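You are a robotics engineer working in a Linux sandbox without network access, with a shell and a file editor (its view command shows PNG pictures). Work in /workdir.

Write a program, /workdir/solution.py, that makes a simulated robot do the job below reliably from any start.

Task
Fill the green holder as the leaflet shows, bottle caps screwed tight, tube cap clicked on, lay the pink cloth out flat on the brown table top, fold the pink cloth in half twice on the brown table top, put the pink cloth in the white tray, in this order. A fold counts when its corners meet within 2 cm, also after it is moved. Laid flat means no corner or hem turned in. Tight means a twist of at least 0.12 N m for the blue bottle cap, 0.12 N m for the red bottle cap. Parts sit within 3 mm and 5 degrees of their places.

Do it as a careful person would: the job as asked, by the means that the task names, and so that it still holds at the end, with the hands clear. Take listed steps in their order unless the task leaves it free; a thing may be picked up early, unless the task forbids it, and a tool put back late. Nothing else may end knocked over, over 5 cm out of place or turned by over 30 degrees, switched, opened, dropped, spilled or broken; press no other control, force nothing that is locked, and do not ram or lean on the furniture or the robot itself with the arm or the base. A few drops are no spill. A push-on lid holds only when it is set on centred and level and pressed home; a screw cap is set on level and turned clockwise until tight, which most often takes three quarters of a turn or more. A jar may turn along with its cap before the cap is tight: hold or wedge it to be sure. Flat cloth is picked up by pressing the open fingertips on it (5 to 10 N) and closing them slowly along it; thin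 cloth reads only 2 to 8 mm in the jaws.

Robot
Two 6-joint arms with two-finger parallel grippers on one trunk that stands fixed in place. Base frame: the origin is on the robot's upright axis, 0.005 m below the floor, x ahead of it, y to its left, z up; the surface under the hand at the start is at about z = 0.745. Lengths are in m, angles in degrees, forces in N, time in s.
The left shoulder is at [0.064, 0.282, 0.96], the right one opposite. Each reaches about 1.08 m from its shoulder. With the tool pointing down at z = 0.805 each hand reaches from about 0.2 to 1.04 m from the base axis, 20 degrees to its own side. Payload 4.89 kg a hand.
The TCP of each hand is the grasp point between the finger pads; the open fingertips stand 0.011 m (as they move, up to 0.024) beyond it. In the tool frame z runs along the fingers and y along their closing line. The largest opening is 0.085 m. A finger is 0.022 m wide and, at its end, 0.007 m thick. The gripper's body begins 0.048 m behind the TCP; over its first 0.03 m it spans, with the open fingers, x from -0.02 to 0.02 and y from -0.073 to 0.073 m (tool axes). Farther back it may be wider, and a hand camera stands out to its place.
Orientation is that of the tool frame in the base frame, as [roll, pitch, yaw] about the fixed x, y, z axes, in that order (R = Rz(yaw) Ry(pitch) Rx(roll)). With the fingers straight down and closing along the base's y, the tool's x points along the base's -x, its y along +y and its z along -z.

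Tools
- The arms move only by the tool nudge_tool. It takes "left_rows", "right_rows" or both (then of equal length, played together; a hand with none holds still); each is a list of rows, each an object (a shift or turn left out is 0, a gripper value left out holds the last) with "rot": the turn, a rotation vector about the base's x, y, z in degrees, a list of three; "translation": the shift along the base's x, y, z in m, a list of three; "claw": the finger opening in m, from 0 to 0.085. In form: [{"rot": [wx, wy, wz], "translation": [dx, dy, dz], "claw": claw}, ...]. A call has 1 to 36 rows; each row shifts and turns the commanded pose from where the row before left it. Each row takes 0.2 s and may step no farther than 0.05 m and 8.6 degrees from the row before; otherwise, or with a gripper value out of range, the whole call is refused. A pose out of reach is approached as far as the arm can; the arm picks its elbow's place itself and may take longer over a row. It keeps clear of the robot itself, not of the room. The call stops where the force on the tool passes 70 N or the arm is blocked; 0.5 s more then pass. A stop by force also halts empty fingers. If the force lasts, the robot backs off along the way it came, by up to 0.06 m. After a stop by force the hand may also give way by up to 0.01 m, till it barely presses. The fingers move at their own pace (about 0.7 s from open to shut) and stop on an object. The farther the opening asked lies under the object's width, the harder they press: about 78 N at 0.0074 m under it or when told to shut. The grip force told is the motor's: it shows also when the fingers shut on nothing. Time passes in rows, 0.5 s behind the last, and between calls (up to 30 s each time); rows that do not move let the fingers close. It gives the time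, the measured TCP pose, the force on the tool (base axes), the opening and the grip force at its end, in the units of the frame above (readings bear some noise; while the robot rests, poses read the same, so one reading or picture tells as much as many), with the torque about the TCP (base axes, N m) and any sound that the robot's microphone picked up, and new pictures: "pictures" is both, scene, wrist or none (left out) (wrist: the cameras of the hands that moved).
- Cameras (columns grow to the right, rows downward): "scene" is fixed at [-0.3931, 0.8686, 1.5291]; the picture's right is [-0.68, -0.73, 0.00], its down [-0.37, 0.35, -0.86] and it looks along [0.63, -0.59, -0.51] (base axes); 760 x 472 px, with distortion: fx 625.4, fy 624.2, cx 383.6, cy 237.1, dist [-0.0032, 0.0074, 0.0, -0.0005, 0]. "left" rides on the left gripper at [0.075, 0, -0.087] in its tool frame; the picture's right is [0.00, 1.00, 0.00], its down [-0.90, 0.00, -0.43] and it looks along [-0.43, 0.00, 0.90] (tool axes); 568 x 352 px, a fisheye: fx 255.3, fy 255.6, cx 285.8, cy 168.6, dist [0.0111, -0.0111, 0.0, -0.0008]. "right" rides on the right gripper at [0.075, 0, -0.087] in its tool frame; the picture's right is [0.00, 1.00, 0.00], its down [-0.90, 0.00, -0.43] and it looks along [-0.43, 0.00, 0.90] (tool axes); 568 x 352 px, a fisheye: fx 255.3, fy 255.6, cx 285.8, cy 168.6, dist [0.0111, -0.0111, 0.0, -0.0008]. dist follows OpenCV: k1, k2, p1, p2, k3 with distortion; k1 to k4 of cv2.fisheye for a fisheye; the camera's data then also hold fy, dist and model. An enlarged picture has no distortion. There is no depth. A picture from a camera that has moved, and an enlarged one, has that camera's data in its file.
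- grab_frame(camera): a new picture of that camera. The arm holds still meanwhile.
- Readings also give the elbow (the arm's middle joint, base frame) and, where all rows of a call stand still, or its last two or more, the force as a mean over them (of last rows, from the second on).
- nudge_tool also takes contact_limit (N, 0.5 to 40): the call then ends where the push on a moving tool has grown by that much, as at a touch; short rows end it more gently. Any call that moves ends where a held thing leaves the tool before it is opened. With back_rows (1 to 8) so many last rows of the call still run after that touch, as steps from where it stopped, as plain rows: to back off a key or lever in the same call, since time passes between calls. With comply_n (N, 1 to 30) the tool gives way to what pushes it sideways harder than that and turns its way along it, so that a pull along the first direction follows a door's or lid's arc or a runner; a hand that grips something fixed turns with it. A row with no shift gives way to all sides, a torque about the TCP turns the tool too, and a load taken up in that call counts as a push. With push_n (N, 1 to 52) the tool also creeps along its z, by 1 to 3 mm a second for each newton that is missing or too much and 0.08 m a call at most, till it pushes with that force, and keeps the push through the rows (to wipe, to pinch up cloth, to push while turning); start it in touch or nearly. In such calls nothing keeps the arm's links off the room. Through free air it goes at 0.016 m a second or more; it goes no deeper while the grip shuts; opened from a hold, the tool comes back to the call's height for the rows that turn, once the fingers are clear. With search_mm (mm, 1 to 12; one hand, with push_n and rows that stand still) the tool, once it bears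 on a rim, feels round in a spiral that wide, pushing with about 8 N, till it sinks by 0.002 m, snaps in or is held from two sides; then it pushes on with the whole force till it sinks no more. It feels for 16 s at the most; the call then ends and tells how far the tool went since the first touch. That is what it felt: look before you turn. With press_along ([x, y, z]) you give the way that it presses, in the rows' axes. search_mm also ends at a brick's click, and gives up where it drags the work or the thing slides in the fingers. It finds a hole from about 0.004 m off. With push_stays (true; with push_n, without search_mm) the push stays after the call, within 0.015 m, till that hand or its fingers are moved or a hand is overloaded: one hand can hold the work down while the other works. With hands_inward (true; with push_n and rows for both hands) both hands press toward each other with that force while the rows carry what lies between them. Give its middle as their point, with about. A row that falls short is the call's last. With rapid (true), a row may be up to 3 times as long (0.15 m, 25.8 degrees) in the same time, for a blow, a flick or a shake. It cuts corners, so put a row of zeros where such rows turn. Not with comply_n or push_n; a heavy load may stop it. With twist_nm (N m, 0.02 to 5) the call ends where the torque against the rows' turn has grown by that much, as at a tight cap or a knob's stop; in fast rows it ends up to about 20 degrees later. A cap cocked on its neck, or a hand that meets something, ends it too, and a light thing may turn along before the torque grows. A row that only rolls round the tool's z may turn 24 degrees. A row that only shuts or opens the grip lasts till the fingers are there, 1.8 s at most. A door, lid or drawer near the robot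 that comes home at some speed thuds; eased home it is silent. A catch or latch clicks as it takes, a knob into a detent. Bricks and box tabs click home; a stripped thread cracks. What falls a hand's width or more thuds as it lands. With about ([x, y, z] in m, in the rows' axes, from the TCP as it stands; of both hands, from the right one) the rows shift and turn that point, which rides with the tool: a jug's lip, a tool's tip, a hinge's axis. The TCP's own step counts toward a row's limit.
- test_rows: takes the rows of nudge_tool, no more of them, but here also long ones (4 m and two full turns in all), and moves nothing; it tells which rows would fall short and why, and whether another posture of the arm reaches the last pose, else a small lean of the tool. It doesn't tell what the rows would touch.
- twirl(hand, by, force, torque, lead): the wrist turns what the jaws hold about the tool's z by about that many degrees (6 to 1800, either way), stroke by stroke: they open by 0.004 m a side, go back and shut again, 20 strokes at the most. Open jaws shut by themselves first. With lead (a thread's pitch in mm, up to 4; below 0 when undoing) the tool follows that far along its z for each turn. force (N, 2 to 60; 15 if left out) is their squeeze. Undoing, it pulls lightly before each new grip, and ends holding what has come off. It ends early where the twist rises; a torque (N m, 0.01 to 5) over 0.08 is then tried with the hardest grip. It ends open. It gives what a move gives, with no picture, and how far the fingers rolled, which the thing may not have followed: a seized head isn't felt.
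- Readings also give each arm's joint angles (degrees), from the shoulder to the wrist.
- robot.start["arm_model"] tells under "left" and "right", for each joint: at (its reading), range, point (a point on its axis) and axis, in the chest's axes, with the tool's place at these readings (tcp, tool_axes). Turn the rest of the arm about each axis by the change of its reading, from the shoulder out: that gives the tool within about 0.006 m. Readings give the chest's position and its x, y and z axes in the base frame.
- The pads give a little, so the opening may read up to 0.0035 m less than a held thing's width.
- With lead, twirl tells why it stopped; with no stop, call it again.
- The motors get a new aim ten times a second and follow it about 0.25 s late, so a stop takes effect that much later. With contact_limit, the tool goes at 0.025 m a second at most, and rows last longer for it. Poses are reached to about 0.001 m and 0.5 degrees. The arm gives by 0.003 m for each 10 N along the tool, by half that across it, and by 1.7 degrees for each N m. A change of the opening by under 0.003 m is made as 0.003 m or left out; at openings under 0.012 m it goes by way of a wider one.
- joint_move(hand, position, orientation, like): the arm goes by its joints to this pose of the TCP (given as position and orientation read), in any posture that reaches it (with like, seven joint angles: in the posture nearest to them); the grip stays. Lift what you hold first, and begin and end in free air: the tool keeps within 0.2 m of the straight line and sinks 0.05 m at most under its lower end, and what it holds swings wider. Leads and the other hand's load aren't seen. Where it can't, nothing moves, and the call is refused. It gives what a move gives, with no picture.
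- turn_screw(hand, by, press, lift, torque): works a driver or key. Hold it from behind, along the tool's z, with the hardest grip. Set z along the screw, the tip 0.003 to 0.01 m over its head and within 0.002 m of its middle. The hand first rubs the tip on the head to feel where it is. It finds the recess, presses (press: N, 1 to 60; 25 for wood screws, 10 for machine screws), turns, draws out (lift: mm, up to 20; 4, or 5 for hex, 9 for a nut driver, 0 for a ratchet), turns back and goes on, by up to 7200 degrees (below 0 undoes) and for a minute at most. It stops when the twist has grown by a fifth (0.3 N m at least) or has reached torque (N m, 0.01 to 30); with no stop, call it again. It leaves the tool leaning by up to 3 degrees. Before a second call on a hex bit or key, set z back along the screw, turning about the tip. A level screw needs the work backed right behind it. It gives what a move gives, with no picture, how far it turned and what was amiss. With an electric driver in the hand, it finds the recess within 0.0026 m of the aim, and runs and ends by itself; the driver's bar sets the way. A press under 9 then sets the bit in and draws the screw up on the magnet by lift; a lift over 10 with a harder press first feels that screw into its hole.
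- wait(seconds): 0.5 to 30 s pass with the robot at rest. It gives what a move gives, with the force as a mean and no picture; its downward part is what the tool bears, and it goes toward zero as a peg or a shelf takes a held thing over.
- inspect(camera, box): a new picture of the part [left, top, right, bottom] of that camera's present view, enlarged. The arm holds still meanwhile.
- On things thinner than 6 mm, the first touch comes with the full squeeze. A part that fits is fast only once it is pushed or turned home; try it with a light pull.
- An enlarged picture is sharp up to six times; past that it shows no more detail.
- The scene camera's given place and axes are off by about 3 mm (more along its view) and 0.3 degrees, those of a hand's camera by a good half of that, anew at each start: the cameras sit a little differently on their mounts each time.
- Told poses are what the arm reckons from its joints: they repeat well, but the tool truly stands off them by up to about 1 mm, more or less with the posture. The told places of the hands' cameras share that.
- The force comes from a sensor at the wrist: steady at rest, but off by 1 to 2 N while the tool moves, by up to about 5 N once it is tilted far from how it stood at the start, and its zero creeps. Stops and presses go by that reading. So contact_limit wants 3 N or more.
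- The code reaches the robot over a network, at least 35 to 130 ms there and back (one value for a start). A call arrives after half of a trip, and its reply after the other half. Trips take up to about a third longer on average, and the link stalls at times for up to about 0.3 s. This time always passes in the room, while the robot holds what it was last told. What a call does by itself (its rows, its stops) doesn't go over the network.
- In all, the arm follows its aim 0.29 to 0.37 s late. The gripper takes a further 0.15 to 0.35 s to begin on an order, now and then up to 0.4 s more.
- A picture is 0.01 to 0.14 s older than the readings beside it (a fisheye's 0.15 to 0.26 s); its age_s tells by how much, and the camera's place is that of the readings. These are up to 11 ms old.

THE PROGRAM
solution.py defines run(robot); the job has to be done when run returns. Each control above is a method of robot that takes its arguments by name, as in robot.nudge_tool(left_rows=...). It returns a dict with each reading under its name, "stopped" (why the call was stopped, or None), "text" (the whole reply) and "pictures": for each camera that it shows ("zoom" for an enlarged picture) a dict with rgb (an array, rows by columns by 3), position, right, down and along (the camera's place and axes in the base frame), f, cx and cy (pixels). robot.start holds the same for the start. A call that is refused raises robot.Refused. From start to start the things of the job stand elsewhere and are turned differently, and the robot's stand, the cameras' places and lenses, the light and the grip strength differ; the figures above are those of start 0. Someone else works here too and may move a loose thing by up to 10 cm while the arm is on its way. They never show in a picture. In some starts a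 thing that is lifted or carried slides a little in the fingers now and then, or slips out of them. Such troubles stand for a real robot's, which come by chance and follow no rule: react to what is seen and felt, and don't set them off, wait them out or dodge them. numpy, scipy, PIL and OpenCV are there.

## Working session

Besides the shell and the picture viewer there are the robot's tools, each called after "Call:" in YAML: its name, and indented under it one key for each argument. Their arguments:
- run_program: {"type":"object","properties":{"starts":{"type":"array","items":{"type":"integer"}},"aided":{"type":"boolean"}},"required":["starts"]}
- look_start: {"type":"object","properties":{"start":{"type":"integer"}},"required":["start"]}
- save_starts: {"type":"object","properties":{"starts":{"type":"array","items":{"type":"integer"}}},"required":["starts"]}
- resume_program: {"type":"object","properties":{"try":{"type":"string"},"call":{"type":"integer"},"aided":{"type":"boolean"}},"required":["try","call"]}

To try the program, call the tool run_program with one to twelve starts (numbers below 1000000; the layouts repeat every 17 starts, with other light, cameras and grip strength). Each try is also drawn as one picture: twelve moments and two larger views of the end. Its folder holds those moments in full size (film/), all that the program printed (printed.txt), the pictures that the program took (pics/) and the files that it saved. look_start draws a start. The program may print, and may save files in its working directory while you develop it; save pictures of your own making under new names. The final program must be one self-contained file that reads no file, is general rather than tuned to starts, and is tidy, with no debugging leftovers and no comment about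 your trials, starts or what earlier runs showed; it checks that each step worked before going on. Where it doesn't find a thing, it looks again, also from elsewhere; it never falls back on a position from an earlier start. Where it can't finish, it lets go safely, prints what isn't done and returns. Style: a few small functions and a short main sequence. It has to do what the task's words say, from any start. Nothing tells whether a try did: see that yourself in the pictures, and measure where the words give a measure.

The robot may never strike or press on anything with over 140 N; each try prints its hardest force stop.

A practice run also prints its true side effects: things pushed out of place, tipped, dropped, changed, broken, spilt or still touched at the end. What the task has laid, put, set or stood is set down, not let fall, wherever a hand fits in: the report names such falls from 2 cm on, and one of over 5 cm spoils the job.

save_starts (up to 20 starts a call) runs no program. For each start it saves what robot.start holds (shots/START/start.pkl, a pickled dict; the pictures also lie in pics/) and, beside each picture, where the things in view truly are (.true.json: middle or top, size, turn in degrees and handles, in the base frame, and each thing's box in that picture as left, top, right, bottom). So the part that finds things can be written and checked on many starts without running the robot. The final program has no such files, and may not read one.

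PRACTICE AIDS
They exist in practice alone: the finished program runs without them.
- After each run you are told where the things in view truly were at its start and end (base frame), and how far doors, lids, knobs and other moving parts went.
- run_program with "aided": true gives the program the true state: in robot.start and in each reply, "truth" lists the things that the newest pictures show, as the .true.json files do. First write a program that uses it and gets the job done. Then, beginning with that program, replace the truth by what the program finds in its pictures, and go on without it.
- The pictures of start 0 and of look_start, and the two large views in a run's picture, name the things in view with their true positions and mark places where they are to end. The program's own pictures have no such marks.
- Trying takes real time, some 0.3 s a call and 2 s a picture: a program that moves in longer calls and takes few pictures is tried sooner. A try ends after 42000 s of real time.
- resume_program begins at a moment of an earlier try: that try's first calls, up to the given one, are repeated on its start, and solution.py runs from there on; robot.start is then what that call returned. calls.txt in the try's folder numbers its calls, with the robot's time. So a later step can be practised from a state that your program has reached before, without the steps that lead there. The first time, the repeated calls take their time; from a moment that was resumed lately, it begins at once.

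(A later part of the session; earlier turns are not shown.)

```bash
cd /workdir && cat src/80_fold.py src/90_run.py
```

```text
# ---------------------------------------------------------------- folding the cloth and putting it away

HALF = SIDE / 2
OVER = 0.016
CLOSE = HALF / 2 - 0.02
FOLDED = (FRONT + 0.09, 0.03)
# Where the first crease is laid: facing the tray, with its near end just over the table's edge.
CREASE = Pose([FRONT - OVER + HALF, -0.035, 0], turn(Z, 90))
# Ways of the fingertips, as (x, z, lean of the wrists toward -x): from the crease, the strip's two ends, the tray's middle.
LAYING = ((0.17, 0.15, 12), (0.14, 0.12, 16), (0.03, 0.025, 32), (0, 0.012, 32))
DRAWING = ((-0.06, 0.03, 0), (0, 0.012, 0))
RETURNING = ((-0.1, 0.085, 5), (-0.16, 0.085, 12))
FOLDING = ((0.035, 0.042, 35), (0.006, 0.021, 40))
INTO_TRAY = ((0.09, 0.175, 12), (0.09, 0.149, 12), (0.07, 0.119, 16), (-0.025, 0.031, 32), (-0.055, 0.018, 32))
# The same from the table's edge.
HANGING = ((0, 0.05, 35), (-0.01, 0.17, 10), (-0.045, 0.3, 0), (-0.035, 0.22, 0), (0.08, 0.11, 0))
LIFTING = ((0.02, 0.05, 35), (0.08, 0.12, 20), (0.11, 0.175, 12))


def tip_at(point, R):
    return Pose(point - R[:, 2] * fingertip(0), R)


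def side_by_side(frames, half=CLOSE):
    """Ways for both hands, to either side of frames, with the jaws across x; close together they lean apart."""
    tools = {side: hand_down(Y, 90 * side, -9) if half < 0.08 else hand_down(Y, 90) for side in (1, -1)}
    return {hand: [frame @ tip_at(Y * side * half, tools[side].R) for frame in frames] for hand, side in zip(HANDS, tools)}


def leaning(frame, x, z, lean):
    return frame @ Pose([x, 0, z], turn(Y, -lean))


def both_reach(rig, frame, half=CLOSE):
    return all(rig.arm[hand].reaches(pose) for hand, (pose,) in side_by_side([frame], half).items())


def along(rig, frame, places, half=CLOSE):
    """Frames for hands side by side through places, with the wrists drawn back as far as their reach asks."""
    options = ([leaning(frame, x, z, each) for each in range(lean, 50, 3)] for x, z, lean in places)
    return [next((each for each in leant if both_reach(rig, each, half)), leant[-1]) for leant in options]


def release(rig, scene, opening, *away):
    """Open both hands, take them off the cloth by way of the given shifts, and park them."""
    rig.grip(HANDS, opening)
    rig.follow({hand: [rig.pose(hand).shifted(by) for by in away] for hand in HANDS}, step=0.015)
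    park(rig, scene, *HANDS)


def neat(scene, outline, longest, least):
    """The outline, if no layer sticks out of the rectangle that a fold should leave, and it fills that rectangle."""
    if np.any(outline.box(scene.table)[1] > longest) or outline.open < least:
        raise Trouble("the corners of the folded cloth do not meet")
    return outline


def first_fold(rig, scene, outline):
    """Lift the cloth by its middle line till both halves hang together, and lay them down."""
    left, right = (tips.mean(axis=0) for tips in outline.tips(scene.table).values())
    line, end = Pose((left + right) / 2, turn(Z, heading(left - right) - 90)), scene.table @ CREASE
    half = norm(left - right) / 2 - 0.024
    laying = along(rig, end, LAYING, half)
    turning = [line.shifted(Z * 0.16).toward(laying[0], share) for share in (0, 0.25, 0.5, 0.75)]
    ways = side_by_side([line] + turning + laying, half)
    pinch(rig, scene, gets_through(rig, scene, ways) and ways)
    draw(rig, ways, slice(1, 6), step=0.02, degrees=6, rest=2)
    draw(rig, ways, slice(6, None), step=0.02)
    release(rig, scene, 0.016, end.R @ (-0.038, 0, 0.003), end.R @ (-0.038, 0, 0.08))
    return neat(scene, see_cloth(rig, scene, at=FOLDED), (0.309, 0.157), 0.465)


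def jaws(frame, lean, opening, x, z, finger=-1):
    """Where leaning jaws are whose lower (-1) or upper (1) fingertip stands at (x, z) in a frame."""
    return leaning(frame, x, z, lean) @ Pose([-finger * opening / 2, 0, fingertip(opening) - fingertip(0)])


def come_to_edge(rig, scene, plan, onward=()):
    """Lower the hands to where a plan begins, with the most lean that the arms allow; gives its ways and openings."""
    for lean in (50, 45, 40, 35, 30):
        frames, openings = plan(lean)
        if openings[0] <= OPEN and gets_through(rig, scene, side_by_side([*frames[:2], frames[-1], *onward])):
            touch_down(rig, scene, side_by_side(frames), openings[0])
            return side_by_side(frames), openings
    raise Trouble("the hands cannot get at the cloth from the table's edge")


def take_at_edge(rig, scene, edge, onward, thickness):
    """Bring the lower fingers in under what hangs over the edge, lift it on them and shut the jaws on all layers."""
    def scooping(lean):
        wide = min(OPEN, 0.05 / np.sin(np.radians(lean)))
        places = np.r_[[(wide, -0.038, -0.035)], np.linspace((wide, -0.006, -0.035), (0.02, -0.003, 0.002), 8)]
        return [jaws(edge, lean, *place) for place in places], places[:, 0].tolist()

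    ways, openings = come_to_edge(rig, scene, scooping, onward)
    rig.follow({hand: way[1:2] for hand, way in ways.items()}, step=0.009)
    rig.rows({hand: [{**row, "claw": claw} for row, claw in zip(rows_along(way[1:]), openings[2:])] for hand, way in ways.items()})
    if all(norm(rig.pose(hand).p - way[-1].p) < 0.004 for hand, way in ways.items()):
        rig.grip(HANDS, 0)
        squeeze(rig, HANDS)
    if not all(thickness < rig.width(hand) < thickness + 0.003 for hand in HANDS):
        release(rig, scene, 0.02, edge.R @ (-0.025, 0, 0.002), edge.R @ (-0.025, 0, 0.08))
        raise Trouble("the cloth's layers were not caught cleanly")
    return side_by_side(onward)


def slide_stack(rig, scene, outline):
    """Slide the stack under the upper fingertips till its open end hangs over the edge; tells whether all of it came along."""
    brink = near_end(scene, outline) @ Pose(X * OVER)
    edge = edge_by(scene, brink)

    def sliding(lean):
        opening = float((edge.inv()(brink.p)[0] + 0.02) / np.cos(np.radians(lean)))
        return [jaws(brink.toward(edge, share), lean, opening, 0.012, 0.004, 1) for share in np.linspace(0, 1, 9)], [opening]

    ways, (opening,) = come_to_edge(rig, scene, sliding)
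    rig.rows({hand: [{}] * 3 + rows_along(way) for hand, way in ways.items()}, push_n=9, press_along=[0, 0, -1])
    release(rig, scene, opening, Z * 0.012, edge.R @ (-0.02, 0, 0.02), edge.R @ (-0.02, 0, 0.1))
    expected = KDTree((edge @ brink.inv())(outline.points))
    return expected.query(see_cloth(rig, scene, at=FOLDED).points)[0].mean() < 0.0018


def near_end(scene, outline):
    """A frame in the middle of the folded cloth's near end, lined up on its corner at the open side."""
    local = scene.table.inv()(outline.points)[:, :2]
    corners = []
    for outward in np.array([(-1, 1), (-1, -1)]):
        around = local[norm(local - local[np.argmax(local @ outward)]) < 0.03]
        corners.append(np.max(around * outward, axis=0) * outward)
    return scene.table @ Pose([*corners[0], 0], turn(Z, heading(corners[0] - corners[1]) - 90)) @ Pose(-Y * HALF / 2)


def edge_by(scene, frame):
    return scene.table @ Pose([FRONT, scene.table.inv()(frame.p)[1], 0])


def setback(view, corner, inward, sideways):
    """How far inside a corner the innermost layer's edge runs; such an edge shows as a sharp step in brightness."""
    depth, run, slope = np.meshgrid(np.arange(0, 0.04, 0.0005), np.arange(0, 0.03, 0.001), np.linspace(-0.2, 0.2, 9), indexing="ij")
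    pixels = view.pixels(corner + (depth + slope * run)[..., None] * inward + (run + 0.012)[..., None] * sideways)
    light = ndimage.map_coordinates(view.light, [pixels[..., 1], pixels[..., 0]], order=1)
    steps = abs(np.median(light[4:] - light[:-4], axis=1)).max(axis=1)
    return 0.0005 * max(np.flatnonzero(steps > 0.06), default=0)


def check_stack(rig, scene, hand, at):
    """Make sure that the cloth lies folded in four, with the corners at its near end together; gives its outline."""
    outline = neat(scene, see_cloth(rig, scene, hand, at=at), (0.165, 0.17), 0.225)
    near = near_end(scene, outline)
    view, local = picture(rig, hand, ring(near.p, 0.1)), near.inv()(outline.points)
    aside = max(0, np.ptp(local[local[:, 0] < 0.03, 1]) - HALF)
    behind = max(setback(view, near([0, side * HALF / 2, 0.006]), near.R[:, 0], -side * near.R[:, 1]) for side in (1, -1))
    if np.hypot(aside, behind) > 0.018:
        raise Trouble("the corners of the folded cloth do not meet")
    return outline


def second_fold(rig, scene, outline, over):
    """Lift the strip by its near end and draw it up over the table's edge till so much hangs over; then bring its ends together.

    Gives the strip's thickness.
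    """
    held = near_end(scene, outline)
    edge = edge_by(scene, held)
    drawn = edge @ Pose(X * (edge.inv()(held.p)[0] + SIDE - over - 0.011))
    ways = take_at_edge(rig, scene, edge, along(rig, edge, HANGING) + along(rig, drawn, DRAWING), 2 * LAYER)
    doubled = min(map(rig.width, HANDS))
    draw(rig, ways, slice(2), step=0.025, degrees=6)
    for _ in range(3):
        draw(rig, ways, slice(2, 3), step=0.025, degrees=6, rest=2)
        draw(rig, ways, slice(3, len(HANGING)), step=0.018, degrees=5)
        draw(rig, side_by_side(along(rig, drawn, DRAWING)), step=0.018, degrees=5)
        draw(rig, side_by_side(along(rig, drawn, RETURNING)), step=0.018, degrees=5, rest=1)
        free = near_end(scene, cloth_in(picture(rig, "left", ring(edge(X * 0.02), 0.12)), scene.z + 0.001))
        miss = edge.inv()(free.p)[0] + over
        if abs(miss) < 0.004:
            break
        drawn = drawn @ Pose(-X * miss)
    draw(rig, side_by_side(along(rig, free @ held.inv() @ edge, FOLDING)), step=0.014, degrees=5)
    release(rig, scene, 0.016, free.R @ (-0.025, 0, 0.004), free.R @ (-0.025, 0, 0.08))
    return doubled


def find_tray(rig, scene):
    for x, height in ((-0.17, 0.38), (-0.1, 0.5), (-0.22, 0.5)):
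        view = look_down(rig, scene, "right", scene.table([x, TRAY_Y + 0.03, 0]), height, height * 0.8)
        for patch in outlines(view.mask("white"), 2000):
            frame, sides = Outline(view.on_plane(patch, scene.z + TRAY_RIM)).box(scene.table)
            if np.all(abs(sides - TRAY) < 0.025):
                return frame
    raise Trouble("the white tray was not found")


def slide_tray(rig, scene, to):
    """Take the tray by its near rim and slide it to a place."""
    hold = tip_at(np.array([0.003 - TRAY / 2, 0, 0.008]), hand_down(Y, -90).R)
    for _ in range(3):
        if norm(scene.tray.p - to.p) < 0.012:
            return
        rig.move("right", (scene.tray @ hold).shifted(Z * 0.05), claw=0.03)
        rig.move("right", scene.tray @ hold, step=0.006, contact_limit=6)
        rig.grip(["right"], 0.002)
        rig.move("right", to @ hold, step=0.012)
        rig.grip(["right"], 0.03)
        scene.tray = find_tray(rig, scene)


def put_away(rig, scene, home, thickness):
    """Draw the tray within reach of both hands, lay the stack in it by its open end, and put the tray back."""
    places = [home.toward(scene.table @ Pose([-0.215, -0.21, 0]), share) for share in np.linspace(0, 1, 6)]
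    scene.tray = find_tray(rig, scene)
    try:
        slide_tray(rig, scene, next((each for each in places if both_reach(rig, leaning(each, 0.095, 0.175, 27))), places[-1]))
        edge = edge_by(scene, near_end(scene, see_cloth(rig, scene, at=FOLDED)))
        onward = along(rig, edge, LIFTING) + along(rig, scene.tray @ Pose(Y * 0.008), INTO_TRAY)
        ways = take_at_edge(rig, scene, edge, onward, thickness)
        draw(rig, ways, slice(4), step=0.02, degrees=6, rest=2)
        draw(rig, ways, slice(4, None), step=0.015)
        release(rig, scene, 0.016, scene.tray.R @ (-0.026, 0, 0.01), scene.tray.R @ (-0.03, 0, 0.08))
    finally:
        put_down(rig, scene)
        slide_tray(rig, scene, home)
    outline = check_stack(rig, scene, "right", (-0.18, TRAY_Y))
    if abs(scene.tray.inv()(outline.points)[:, :2]).max() > TRAY / 2:
        raise Trouble("the cloth is not inside the tray")


def fold_away(rig, scene):
    """Spread, fold and put away the cloth; what goes wrong on the way is begun again from the flat cloth.

    The fingers get under the stack only at the table's edge. If it does not slide there, it is folded there.
    """
    scene.cloth, home, slides = scene.cloth[:0], find_tray(rig, scene), True
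    for _ in range(6):
        outline = spread_cloth(rig, scene)
        try:
            doubled = second_fold(rig, scene, first_fold(rig, scene, outline), -OVER if slides else OVER)
            outline = check_stack(rig, scene, "left", FOLDED)
            if slides and not slide_stack(rig, scene, outline):
                slides = False
                raise Trouble("the cloth's layers slid apart")
            return put_away(rig, scene, home, max(0.003, doubled + 1.5 * LAYER))
        except Trouble as trouble:
            print("Trying again:", trouble)
            put_down(rig, scene)
    raise Trouble("the pink cloth does not lie folded in the tray")


# ---------------------------------------------------------------- the job

def run(robot):
    rig, scene = Rig(robot), None
    undone = ["fill the holder", "spread, fold and put away the cloth"]
    try:
        scene = find_scene(rig)
        for step in (fill_holder, fold_away):
            step(rig, scene)
            undone.pop(0)
    except (Trouble, robot.Refused) as trouble:
        print(f"Stopped, because {trouble}. Not done: {'; '.join(undone)}.")
    if scene:
        put_down(rig, scene)
```

```bash
cd /workdir && cat src/30_fit.py src/40_scene.py
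```

```text
# ---------------------------------------------------------------- fitting shapes to pictures

def solid(sections, offset=(0, 0, 0)):
    """Corner points of a convex body from its sections: (z, half x, half y, corner radius), in mm."""
    c, s, _ = np.array([level(angle) for angle in np.arange(5.625, 360, 11.25)]).T
    rings = [np.c_[np.sign(c) * (a - r) + r * c, np.sign(s) * (b - r) + r * s, np.full(len(c), z)]
             for z, a, b, r in sections]
    return np.concatenate(rings) / 1000 + offset


def shadow(view, pose, solids):
    """The pixels that the solids cover."""
    mask = np.zeros(view.shape, np.uint8)
    for corners in solids:
        hull = cv2.convexHull(np.int32(np.clip(view.pixels(pose(corners)), -4000, 4000) * 16))
        cv2.fillConvexPoly(mask, hull, 1, shift=4)
    return mask


def around(loop, spots, step):
    """Points round a closed loop, evenly spread by its spots, each with a second one a little farther on."""
    run = np.r_[0, np.cumsum(norm(spots - np.roll(spots, -1, axis=0)))]
    marks = np.arange(step / 2, run[-1] - step / 4, step)
    return np.stack([np.stack([np.interp(at, run, np.r_[axis, axis[0]]) for axis in loop.T], axis=1)
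                     for at in (marks, marks + step / 4)], axis=1)


def silhouette(view, pose, solids):
    """The solids' common outline in a view, clockwise, as pairs of points in their own frame."""
    inside, pairs = cv2.erode(shadow(view, pose, solids), np.ones((5, 5), np.uint8)), []
    for corners in solids:
        spots = np.float32(view.pixels(pose(corners)))
        order = cv2.convexHull(spots, returnPoints=False)[:, 0]
        pairs.append(around(corners[order], spots[order], max(2.0, cv2.arcLength(spots[order], True) / 150)))
    pairs = np.concatenate(pairs)
    return pairs[sample(inside, view.pixels(pose(pairs)))[:, 0] == 0]


def sample(image, spots):
    return cv2.remap(np.float32(image), *np.float32(spots).transpose(2, 0, 1), cv2.INTER_LINEAR,
                     borderMode=cv2.BORDER_REPLICATE)


def edges(view, mask, spots, normals, reach):
    """How far along each normal the mask ends at an edge of the picture; nan where it does not."""
    steps = np.arange(-reach - 3, reach + 3.01, 0.25)
    lines = spots[:, None] + normals[:, None] * steps[:, None]
    leaving = -ndimage.gaussian_filter1d(sample(mask, lines), 8, axis=1, order=1) * 20
    contrast = norm(ndimage.gaussian_filter1d(sample(np.sqrt(view.rgb), lines), 3, axis=1, order=1))
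    score = (leaving > 0.5) * (abs(steps) <= reach) * contrast ** 0.5 / (1 + (steps / reach) ** 2)
    return np.where(score.max(axis=1) > 0, steps[score.argmax(axis=1)], np.nan)


def fit(view, mask, outline, pose, freedom, hidden=0, reach=0.005):
    """Shift and turn a shape till its outline lies on the mask's edges; gives the pose and the share that agrees.

    freedom tells how far it may go along (m) and about (degrees) x, y and z; hidden pixels do not count.
    """
    scale = np.r_[freedom[:3], np.radians(freedom[3:])]
    placed = lambda u: pose.varied(u * scale)
    hidden = cv2.dilate(np.zeros(view.shape, np.uint8) | hidden, np.ones((7, 7), np.uint8))
    u, grain = np.zeros(6), norm(pose.p - view.camera.p) / view.f
    for span in np.maximum(np.array([reach, reach * 0.6, 0.0015, 0.001]) / grain, 2.5):
        pairs = outline(placed(u))
        spots = view.pixels(placed(u)(pairs))
        shown = view.holds(spots[:, 0], 4) & (sample(hidden, spots)[:, 0] == 0) if len(pairs) else []
        if np.sum(shown) < 12:
            return pose, 0.0
        points, spots = pairs[shown, 0], spots[shown]
        normals = unit(spots[:, 1] - spots[:, 0])[:, ::-1] * (1, -1)
        goals = spots[:, 0] + normals * edges(view, mask, spots[:, 0], normals, span)[:, None]
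        misses = lambda u: np.sum((view.pixels(placed(u)(points)) - goals) * normals, axis=1)
        costs = lambda u: np.r_[np.nan_to_num(np.arcsinh(misses(u) / max(span / 5, 0.5))), u]
        u = least_squares(costs, u, max_nfev=12).x
    return placed(u), np.sum(abs(misses(u)) < max(1.4, 0.0009 / grain)) / max(len(points), len(pairs) / 4)


# ---------------------------------------------------------------- the hand's own shape

def fingertip(opening):
    """How far the fingertips stand beyond the TCP."""
    return np.sqrt(0.0571 ** 2 - (opening / 2 - 0.0054) ** 2) - 0.0324


def both_fingers(sections, opening, outward):
    return [solid(sections, (0, side * (opening / 2 + outward), fingertip(opening))) for side in (1, -1)]


@functools.cache
def pads(opening):
    return both_fingers([(z, half, 3.2, 0) for z, half in ((-37, 11), (-4, 11), (-1.2, 9.8), (0, 7))], opening, 0.0032)


def fingers(opening):
    """Pads, finger backs, links and palm, in the tool frame."""
    links = [np.array([(x, side * y, z) for x in (-half, half)]) for side in (1, -1) for half, y, z in (
        (0.016, opening / 2, fingertip(opening) - 0.038), (0.016, opening / 2 + 0.014, fingertip(opening) - 0.038),
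        (0.012, opening / 2 + 0.034, fingertip(opening) - 0.046), (0.014, 0.075, -0.075), (0.02, 0.01, -0.085))]
    return (pads(opening) + both_fingers([(-38, 8, 4, 0), (-13, 8, 4, 0), (-7, 5, 3, 0)], opening, 0.010)
            + [np.concatenate(links[:5]), np.concatenate(links[5:]), solid([(-100, 20, 45, 0), (-48, 20, 15, 0)])])


@functools.cache
def hand_points(opening):
    """Points spread over the whole hand with its wrist and camera, in the tool frame."""
    rest = [solid([(-260, 45, 45, 45), (-100, 38, 38, 38)]), solid([(-125, 80, 18, 0), (-83, 80, 18, 0)], (0.022, 0, 0))]
    return np.concatenate([spread(corners) for corners in fingers(opening) + rest])


@functools.cache
def hand_tree():
    return KDTree(hand_points(OPEN))


def hand_gap(other):
    """How near the hands are, with the other one at a pose in this one's frame."""
    return hand_tree().query(other(hand_points(OPEN)), distance_upper_bound=0.02)[0].min()


def spread(corners):
    """Points all over the surface of a convex body."""
    shares = np.array([(a, b, 12 - a - b) for a in range(13) for b in range(13 - a)]) / 12
    points = (shares @ corners[ConvexHull(corners).simplices]).reshape(-1, 3)
    grid = np.clip(np.ptp(corners, axis=0).max() / 12, 0.003, 0.012)
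    return np.r_[np.unique(corners, axis=0), points[np.unique(np.round(points / grid), axis=0, return_index=True)[1]]]


def calibrate(rig, hand):
    """Correct the told place of a hand's camera by where it sees its own fingertips."""
    tool, opening = rig.pose(hand), rig.width(hand)
    view = picture(rig, hand, tool(np.concatenate(pads(opening + 0.015) + pads(opening - 0.025))))

    def outline(pose):
        pairs = silhouette(view, pose, pads(opening))
        _, aside, along = pairs[:, 0].T
        return pairs[((abs(aside) < opening / 2 + 0.003) | (along > fingertip(opening) - 0.006)) & (along > -0.015)]

    dark = view.mask("black") | view.mask("white") & (view.light < 0.1)
    seen, share = fit(view, dark, outline, tool, (0.003, 0.003, 0.003, 0, 0, 0))
    if share > 0.7:
        rig.mount[hand] = view.told.inv() @ view.camera.shifted(tool.p - seen.p)
    return share > 0.7


# ---------------------------------------------------------------- the things and the holder

def turned(*profile):
    """Sections of a round body from (z, radius) pairs."""
    return [(z, r, r, r) for z, r in profile]


def rounded(a, b, height, r):
    """Sections of a box with rounded edges."""
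    steps = ((0, 1), (0.3 * r, 0.3), (r, 0), (height - r, 0), (height - 0.3 * r, 0.3), (height, 1))
    return [(z, a - r * inset, b - r * inset, r * (1 - inset) + 0.1) for z, inset in steps]


def distance_to(sections, points):
    """About how far points (in the body's frame) are outside a body."""
    z, *sizes = np.array(sections, float).T / 1000
    a, b, r = (np.interp(points[:, 2], z, size) for size in sizes)
    corner = abs(points[:, :2]) - np.c_[a - r, b - r]
    out = np.c_[norm(np.maximum(corner, 0)) + np.minimum(corner.max(axis=1), 0) - r,
                np.maximum(z[0] - points[:, 2], points[:, 2] - z[-1])]
    return norm(np.maximum(out, 0)) + np.minimum(out.max(axis=1), 0)


class Thing:
    """A loose part: convex bodies round its z axis, from its foot up, and where it was seen last.

    It is held at the height hold, squeezed by give (mm). A dark end is not fitted; it only tells how the thing lies.
    """

    def __init__(self, name, colours, bodies, hold, dark_end=None, give=4):
        self.name, self.colours, self.hold, self.give = name, colours, hold / 1000, give / 1000
        self.bodies, self.dark_end = bodies + [dark_end] * bool(dark_end), dark_end
        self.solids = [solid(body) for body in bodies]
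        self.coloured, self.corners = np.concatenate(self.solids), np.concatenate([solid(body) for body in self.bodies])
        self.points = np.concatenate([spread(solid(body)) for body in self.bodies])
        self.half = np.array(bodies[0])[:, 1:3].max(axis=0) / 1000
        self.round, self.height = np.ptp(self.half) < 0.002, self.corners[:, 2].max()
        self.pose, self.trust, self.home = None, 0.0, False

    @property
    def upright(self):
        return self.pose.R[2, 2] > 0.97

    @property
    def middle(self):
        return self.pose(Z * self.height / 2)

    def mask(self, view):
        mask = cv2.morphologyEx(np.uint8(view.mask(*self.colours)), cv2.MORPH_CLOSE, np.ones((3, 3), np.uint8))
        return cv2.fillPoly(mask, [np.int32(patch) for patch in outlines(mask, 100)], 1)

    def fit(self, view, pose, freedom, hidden=0):
        return fit(view, self.mask(view), lambda at: silhouette(view, at, self.solids), pose, freedom, view.hidden | hidden)

    def resting(self, R):
        """Its pose, turned so, on a level surface with its middle over the origin."""
        return Pose(at_height(-R[:, 2] * self.height / 2, -np.min(self.corners @ R[2])), R)

    def rests(self):
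        """The ways it can lie on a level surface: for each face, its poses all the way round."""
        for R in [np.eye(3), turn(X, 90)] + [turn(Y, 90)] * (not self.round):
            yaws = [0] if self.round and R[2, 2] > 0.5 else range(0, 360, 12)
            yield [self.resting(turn(Z, yaw) @ R) for yaw in yaws]

    def laid_over(self, view, hull, pose):
        """A pose shifted to lie under a patch of a picture, and how well the two overlap."""
        for _ in range(2):
            middles = view.on_plane([middle_of(hull), middle_of(self.drawn(view, pose))], pose(self.coloured)[:, 2].mean())
            pose = pose.shifted(middles[0] - middles[1])
        return pose, self.overlap(view, hull, pose)

    def drawn(self, view, pose):
        return cv2.convexHull(np.float32(view.pixels(pose(self.coloured))))

    def overlap(self, view, hull, pose):
        drawn = self.drawn(view, pose)
        both = cv2.intersectConvexConvex(hull, drawn)[0]
        return both / (cv2.contourArea(hull) + cv2.contourArea(drawn) - both) * self.end_seen(view, pose)

    def askew(self, views, hulls):
        """The pose, turned any way, that best explains a patch in each of several views; and how well."""
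        rays = [unit(view.on_plane(middle_of(hull), 0)[0] - view.camera.p) for view, hull in zip(views, hulls)]
        across = [np.eye(3) - np.outer(ray, ray) for ray in rays]
        middle = np.linalg.solve(sum(across), sum(each @ view.camera.p for each, view in zip(across, views)))
        placed = lambda u: Pose(middle).varied(u * np.repeat([0.02, 1], 3)) @ Pose(-Z * self.coloured[:, 2].max() / 2)
        misfit = lambda u: 1 - np.mean([self.overlap(view, hull, placed(u)) for view, hull in zip(views, hulls)])
        starts = sorted(np.c_[np.zeros((300, 3)), Rotation.random(300, 0).as_rotvec()], key=misfit)[:4]
        best = min((minimize(misfit, u, method="Nelder-Mead", options={"initial_simplex": u + 0.2 * np.eye(7, 6), "maxfev": 300})
                    for u in starts), key=lambda result: result.fun)
        return placed(best.x), 1 - best.fun

    def shows(self, view, pose, mask):
        """How much of its place in a picture lies in a mask."""
        place = cv2.erode(shadow(view, pose, self.solids), np.ones((3, 3), np.uint8)) > 0
        return mask[place].sum() / max(place.sum(), 1)

    def sighting(self, view, guess):
        """The fitted pose on the table, and how far outline and colours bear it out."""
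        pose, share = self.fit(view, guess, ANY_PLACE)
        tint = self.shows(view, pose, self.mask(view)) ** 0.5 * min(1, self.shows(view, pose, view.mask(self.colours[0])) / 0.3)
        whole = view.holds(view.pixels(pose(self.coloured))).mean()
        return pose, share * tint * whole * self.end_seen(view, pose) * (1 if self.dark_end or pose.R[2, 2] > 0.9 else 0.9)

    def hollow(self, view):
        """Whether the middle of a cap's upper end is darker than its rim."""
        rim, middle = (sample(view.light, view.pixels(ring(self.pose(Z * self.height), r))[None]).mean() for r in (0.0098, 0.004))
        return rim - middle > 0.12

    def end_seen(self, view, pose):
        """A factor from 0.75 to 1 for how well a dark end shows where this pose puts it."""
        if not self.dark_end:
            return 1.0
        spots = view.pixels(pose(np.outer(np.linspace(0.72, 0.92, 6) * self.height, Z)))
        return 0.75 + 0.25 * np.mean((sample(view.light, spots[None]) < -0.4) & view.holds(spots))


def make_things():
    neck = [turned((61.5, 7.5), (70.5, 7.5), (74.5, 3.6)), turned((74, 3.7), (81, 1.9))]
    screw_cap = [turned((0, 11.3), (19.3, 11.3), (22.7, 9.6))]
    return {thing.name: thing for thing in (
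        Thing("cleaner bottle", ("white", "blue", "teal"), [rounded(19, 12, 62, 4)] + neck, 47),
        Thing("anti-static bottle", ("white", "red", "orange"), [rounded(15, 11, 62, 4)] + neck, 47),
        Thing("block", ("teal",), [rounded(14, 20, 52.4, 3)], 39, give=9),
        Thing("blower", ("orange",), [turned((0, 11), (7, 16.6), (20, 18.3), (34, 19), (46, 17.6), (53, 12.6), (61, 4.5))],
              38, turned((61, 4.2), (92, 1.8)), give=8),
        Thing("tube", ("purple",), [turned((0, 11), (61, 11)), turned((61, 8.4), (66, 7.8), (72, 3.4))], 48),
        Thing("brush", ("yellow",), [[(0, 6.2, 5.4, 4), (2, 8, 7, 5.5), (75, 8, 7, 5.5)]], 64, turned((75, 6.5), (115, 7.5))),
        Thing("blue cap", ("blue",), screw_cap, 14),
        Thing("red cap", ("red",), screw_cap, 14),
        Thing("tube cap", ("white",), [turned((0, 11.4), (15.8, 11.4))], 13))}


# The holder's frame lies in the middle of its top, with the labelled front toward -x.
HOLDER = [(-26, 31, 126, 0), (0, 31, 126, 0)]
POCKETS = {"cleaner bottle": (98, 12.7, 19.7, 0), "anti-static bottle": (52, 11.7, 15.7, 0),
           "brush": (18, 8.7, 8.7, 8.7), "tube": (-12, 11.7, 11.7, 11.7),
           "blower": (-54, 19.7, 19.7, 19.7), "block": (-101, 20.7, 14.7, 0)}
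POCKET_DEPTH = 0.022
TABLE_FROM_HOLDER = Pose([0.059, -0.315, -0.026])
LEAFLET_FROM = 0.02
TRAY, TRAY_RIM, TRAY_Y = 0.22, 0.02, -0.33
ANY_PLACE = (0.01, 0.01, 0, 0, 0, 10)


def holder_rims():
    loops = [solid(HOLDER[1:])[::-1]] + [solid([(0, *size)], Y * y / 1000) for y, *size in POCKETS.values()]
    return np.concatenate([around(loop, loop, 0.002) for loop in loops])


def fit_holder(view, pose, freedom, hidden=0, reach=0.005):
    green = view.mask("green")
    top = green & (view.light > np.percentile(view.light[green], 75) - 0.4) if green.any() else green
    rims = holder_rims()
    rims = rims[view.holds(view.pixels(pose(rims[:, 0])))]
    return fit(view, top, lambda _: rims, pose, freedom, view.hidden | hidden, reach)


def find_holder(view, height):
    """The holder's pose, from the green patch that its rims fit best; None if there is none."""
    found = []
    for patch in outlines(view.mask("green"), 800)[:3]:
        middle, sides, angle = cv2.minAreaRect(np.float32(view.on_plane(patch, height)[:, :2]))
        for yaw in np.array([0, 180]) + angle + 90 * (sides[0] > sides[1]):
            guess = Pose(at_height(middle, height), turn(Z, yaw))
            found.append(fit_holder(view, guess, (0.01, 0.01, 0.015, 0, 0, 3), reach=0.012))
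    pose, share = max(found, key=lambda each: each[1], default=(None, 0))
    return pose if share > 0.55 else None


class Scene:
    """What is known of the table: its frame, the holder, the things and the cloth."""

    def __init__(self, holder):
        self.holder, self.table = holder, holder @ TABLE_FROM_HOLDER
        self.z, self.tray = self.table.p[2], self.table @ Pose([-0.15, TRAY_Y, 0])
        self.things, self.cloth = make_things(), np.empty((0, 3))

    def known(self, but=None):
        return [thing for thing in self.things.values() if thing.pose and thing is not but]

    def covered(self, view, things):
        return shadow(view, Pose(), [thing.pose(solid(body)) for thing in things for body in thing.bodies])

    def top(self, view, beyond=0.0):
        """The pixels that show the table in front of the leaflet, and so much of the bench beyond its left end."""
        return shadow(view, self.table, [np.array([(x, y, 0) for x in (-0.338, LEAFLET_FROM) for y in (-0.21, 0.588 + beyond)])])

    def bare(self, view):
        """The same without the holder and what it holds."""
        taken = shadow(view, self.holder, [solid(HOLDER)]) | self.covered(view, [t for t in self.known() if t.home])
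        return self.top(view) & ~taken

    def patches(self, view, mask, thinnest=3):
        """The hulls of those patches of a mask that are large enough for a thing."""
        mask = cv2.morphologyEx(mask, cv2.MORPH_OPEN, np.ones((thinnest, thinnest), np.uint8))
        return [cv2.convexHull(np.float32(patch)) for patch in outlines(mask, (0.012 * view.f / (view.camera.p[2] - self.z)) ** 2)]

    def strays(self, view, thing):
        """Patches of a thing's colours that no other thing accounts for, as far as it may have rolled."""
        alike = self.covered(view, [other for other in self.known(but=thing) if set(other.colours) & set(thing.colours)])
        free = self.top(view, 0.2 * thing.round) & ~cv2.dilate(alike | view.hidden, np.ones((7, 7), np.uint8))
        return self.patches(view, thing.mask(view) & free, 7)

    def guesses(self, view, thing):
        """Resting poses that might explain a patch of the thing's colours."""
        for hull in self.patches(view, thing.mask(view) & self.bare(view)):
            spot = view.on_plane(middle_of(hull), self.z)[0]
            for rests in thing.rests():
                laid = sorted((thing.laid_over(view, hull, rest.shifted(spot)) for rest in rests), key=lambda g: -g[1])
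                yield from (pose for pose, overlap in laid[:3] if overlap > 0.5)

    def update(self, view):
        """Give each loose thing the place that a view, or else an earlier one, bears out best."""
        loose, sightings = [thing for thing in self.things.values() if not thing.home], []
        for thing in loose:
            guesses, thing.trust = list(self.guesses(view, thing)), thing.trust * 0.8
            if thing.pose and view.holds(view.pixels(thing.pose(thing.corners)), 8).all():
                guesses, thing.trust = guesses + [thing.pose], 0.0
                if thing.shows(view, thing.pose, view.mask("brown")) > 0.5:
                    thing.pose = None
            sightings += [(*thing.sighting(view, guess), thing) for guess in guesses]
        for pose, trust, thing in sorted(sightings, key=lambda sighting: -sighting[1]):
            middle = pose(Z * thing.height / 2)
            rivals = [thing] + [other for other in loose if other.pose and norm((other.middle - middle)[:2]) < 0.019]
            if trust > max(0.6, *(rival.trust for rival in rivals)):
                for rival in rivals:
                    rival.pose, rival.trust = None, 0.0
                thing.pose, thing.trust = pose, trust
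        self.note_cloth(view)

    def note_cloth(self, view):
        pink = cv2.erode(np.uint8(view.mask("pink")) & self.bare(view), np.ones((7, 7), np.uint8))
        points = view.on_plane(np.argwhere(pink[::5, ::5])[:, ::-1] * 5, self.z + 0.01)
        self.cloth = np.r_[self.cloth[~view.holds(view.pixels(self.cloth))], points]

    def clearance(self, points, but=None):
        """How near points come to the leaflet, the tray's rim, the holder and the things; the cloth may be brushed."""
        low = points[points[:, 2] < self.z + 0.15]
        x, y, z = self.table.inv()(points).T
        gaps = [np.maximum.reduce([LEAFLET_FROM + 0.4 * z - x, -0.12 - y, z - 0.28]).min()]
        x, y, z = abs(self.tray.inv()(points)).T
        gaps.append(np.maximum(abs(np.maximum(x, y) - TRAY / 2) - 0.004, z - TRAY_RIM).min())
        for pose, bodies in [(self.holder, [HOLDER])] + [(each.pose, each.bodies) for each in self.known(but)]:
            near = pose.inv()(low[norm(low - pose.p) < 0.16])
            gaps += [distance_to(body, near).min() for body in bodies if len(near)]
        lowest = low[low[:, 2] < self.z + 0.025]
        if len(lowest) and len(self.cloth):
            gaps.append(0.002 + KDTree(self.cloth[:, :2]).query(lowest[:, :2])[0].min() / 2)
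        return min(gaps)


def middle_of(polygon):
    moments = cv2.moments(polygon)
    return np.array([moments["m10"], moments["m01"]]) / max(moments["m00"], 1e-9)
```

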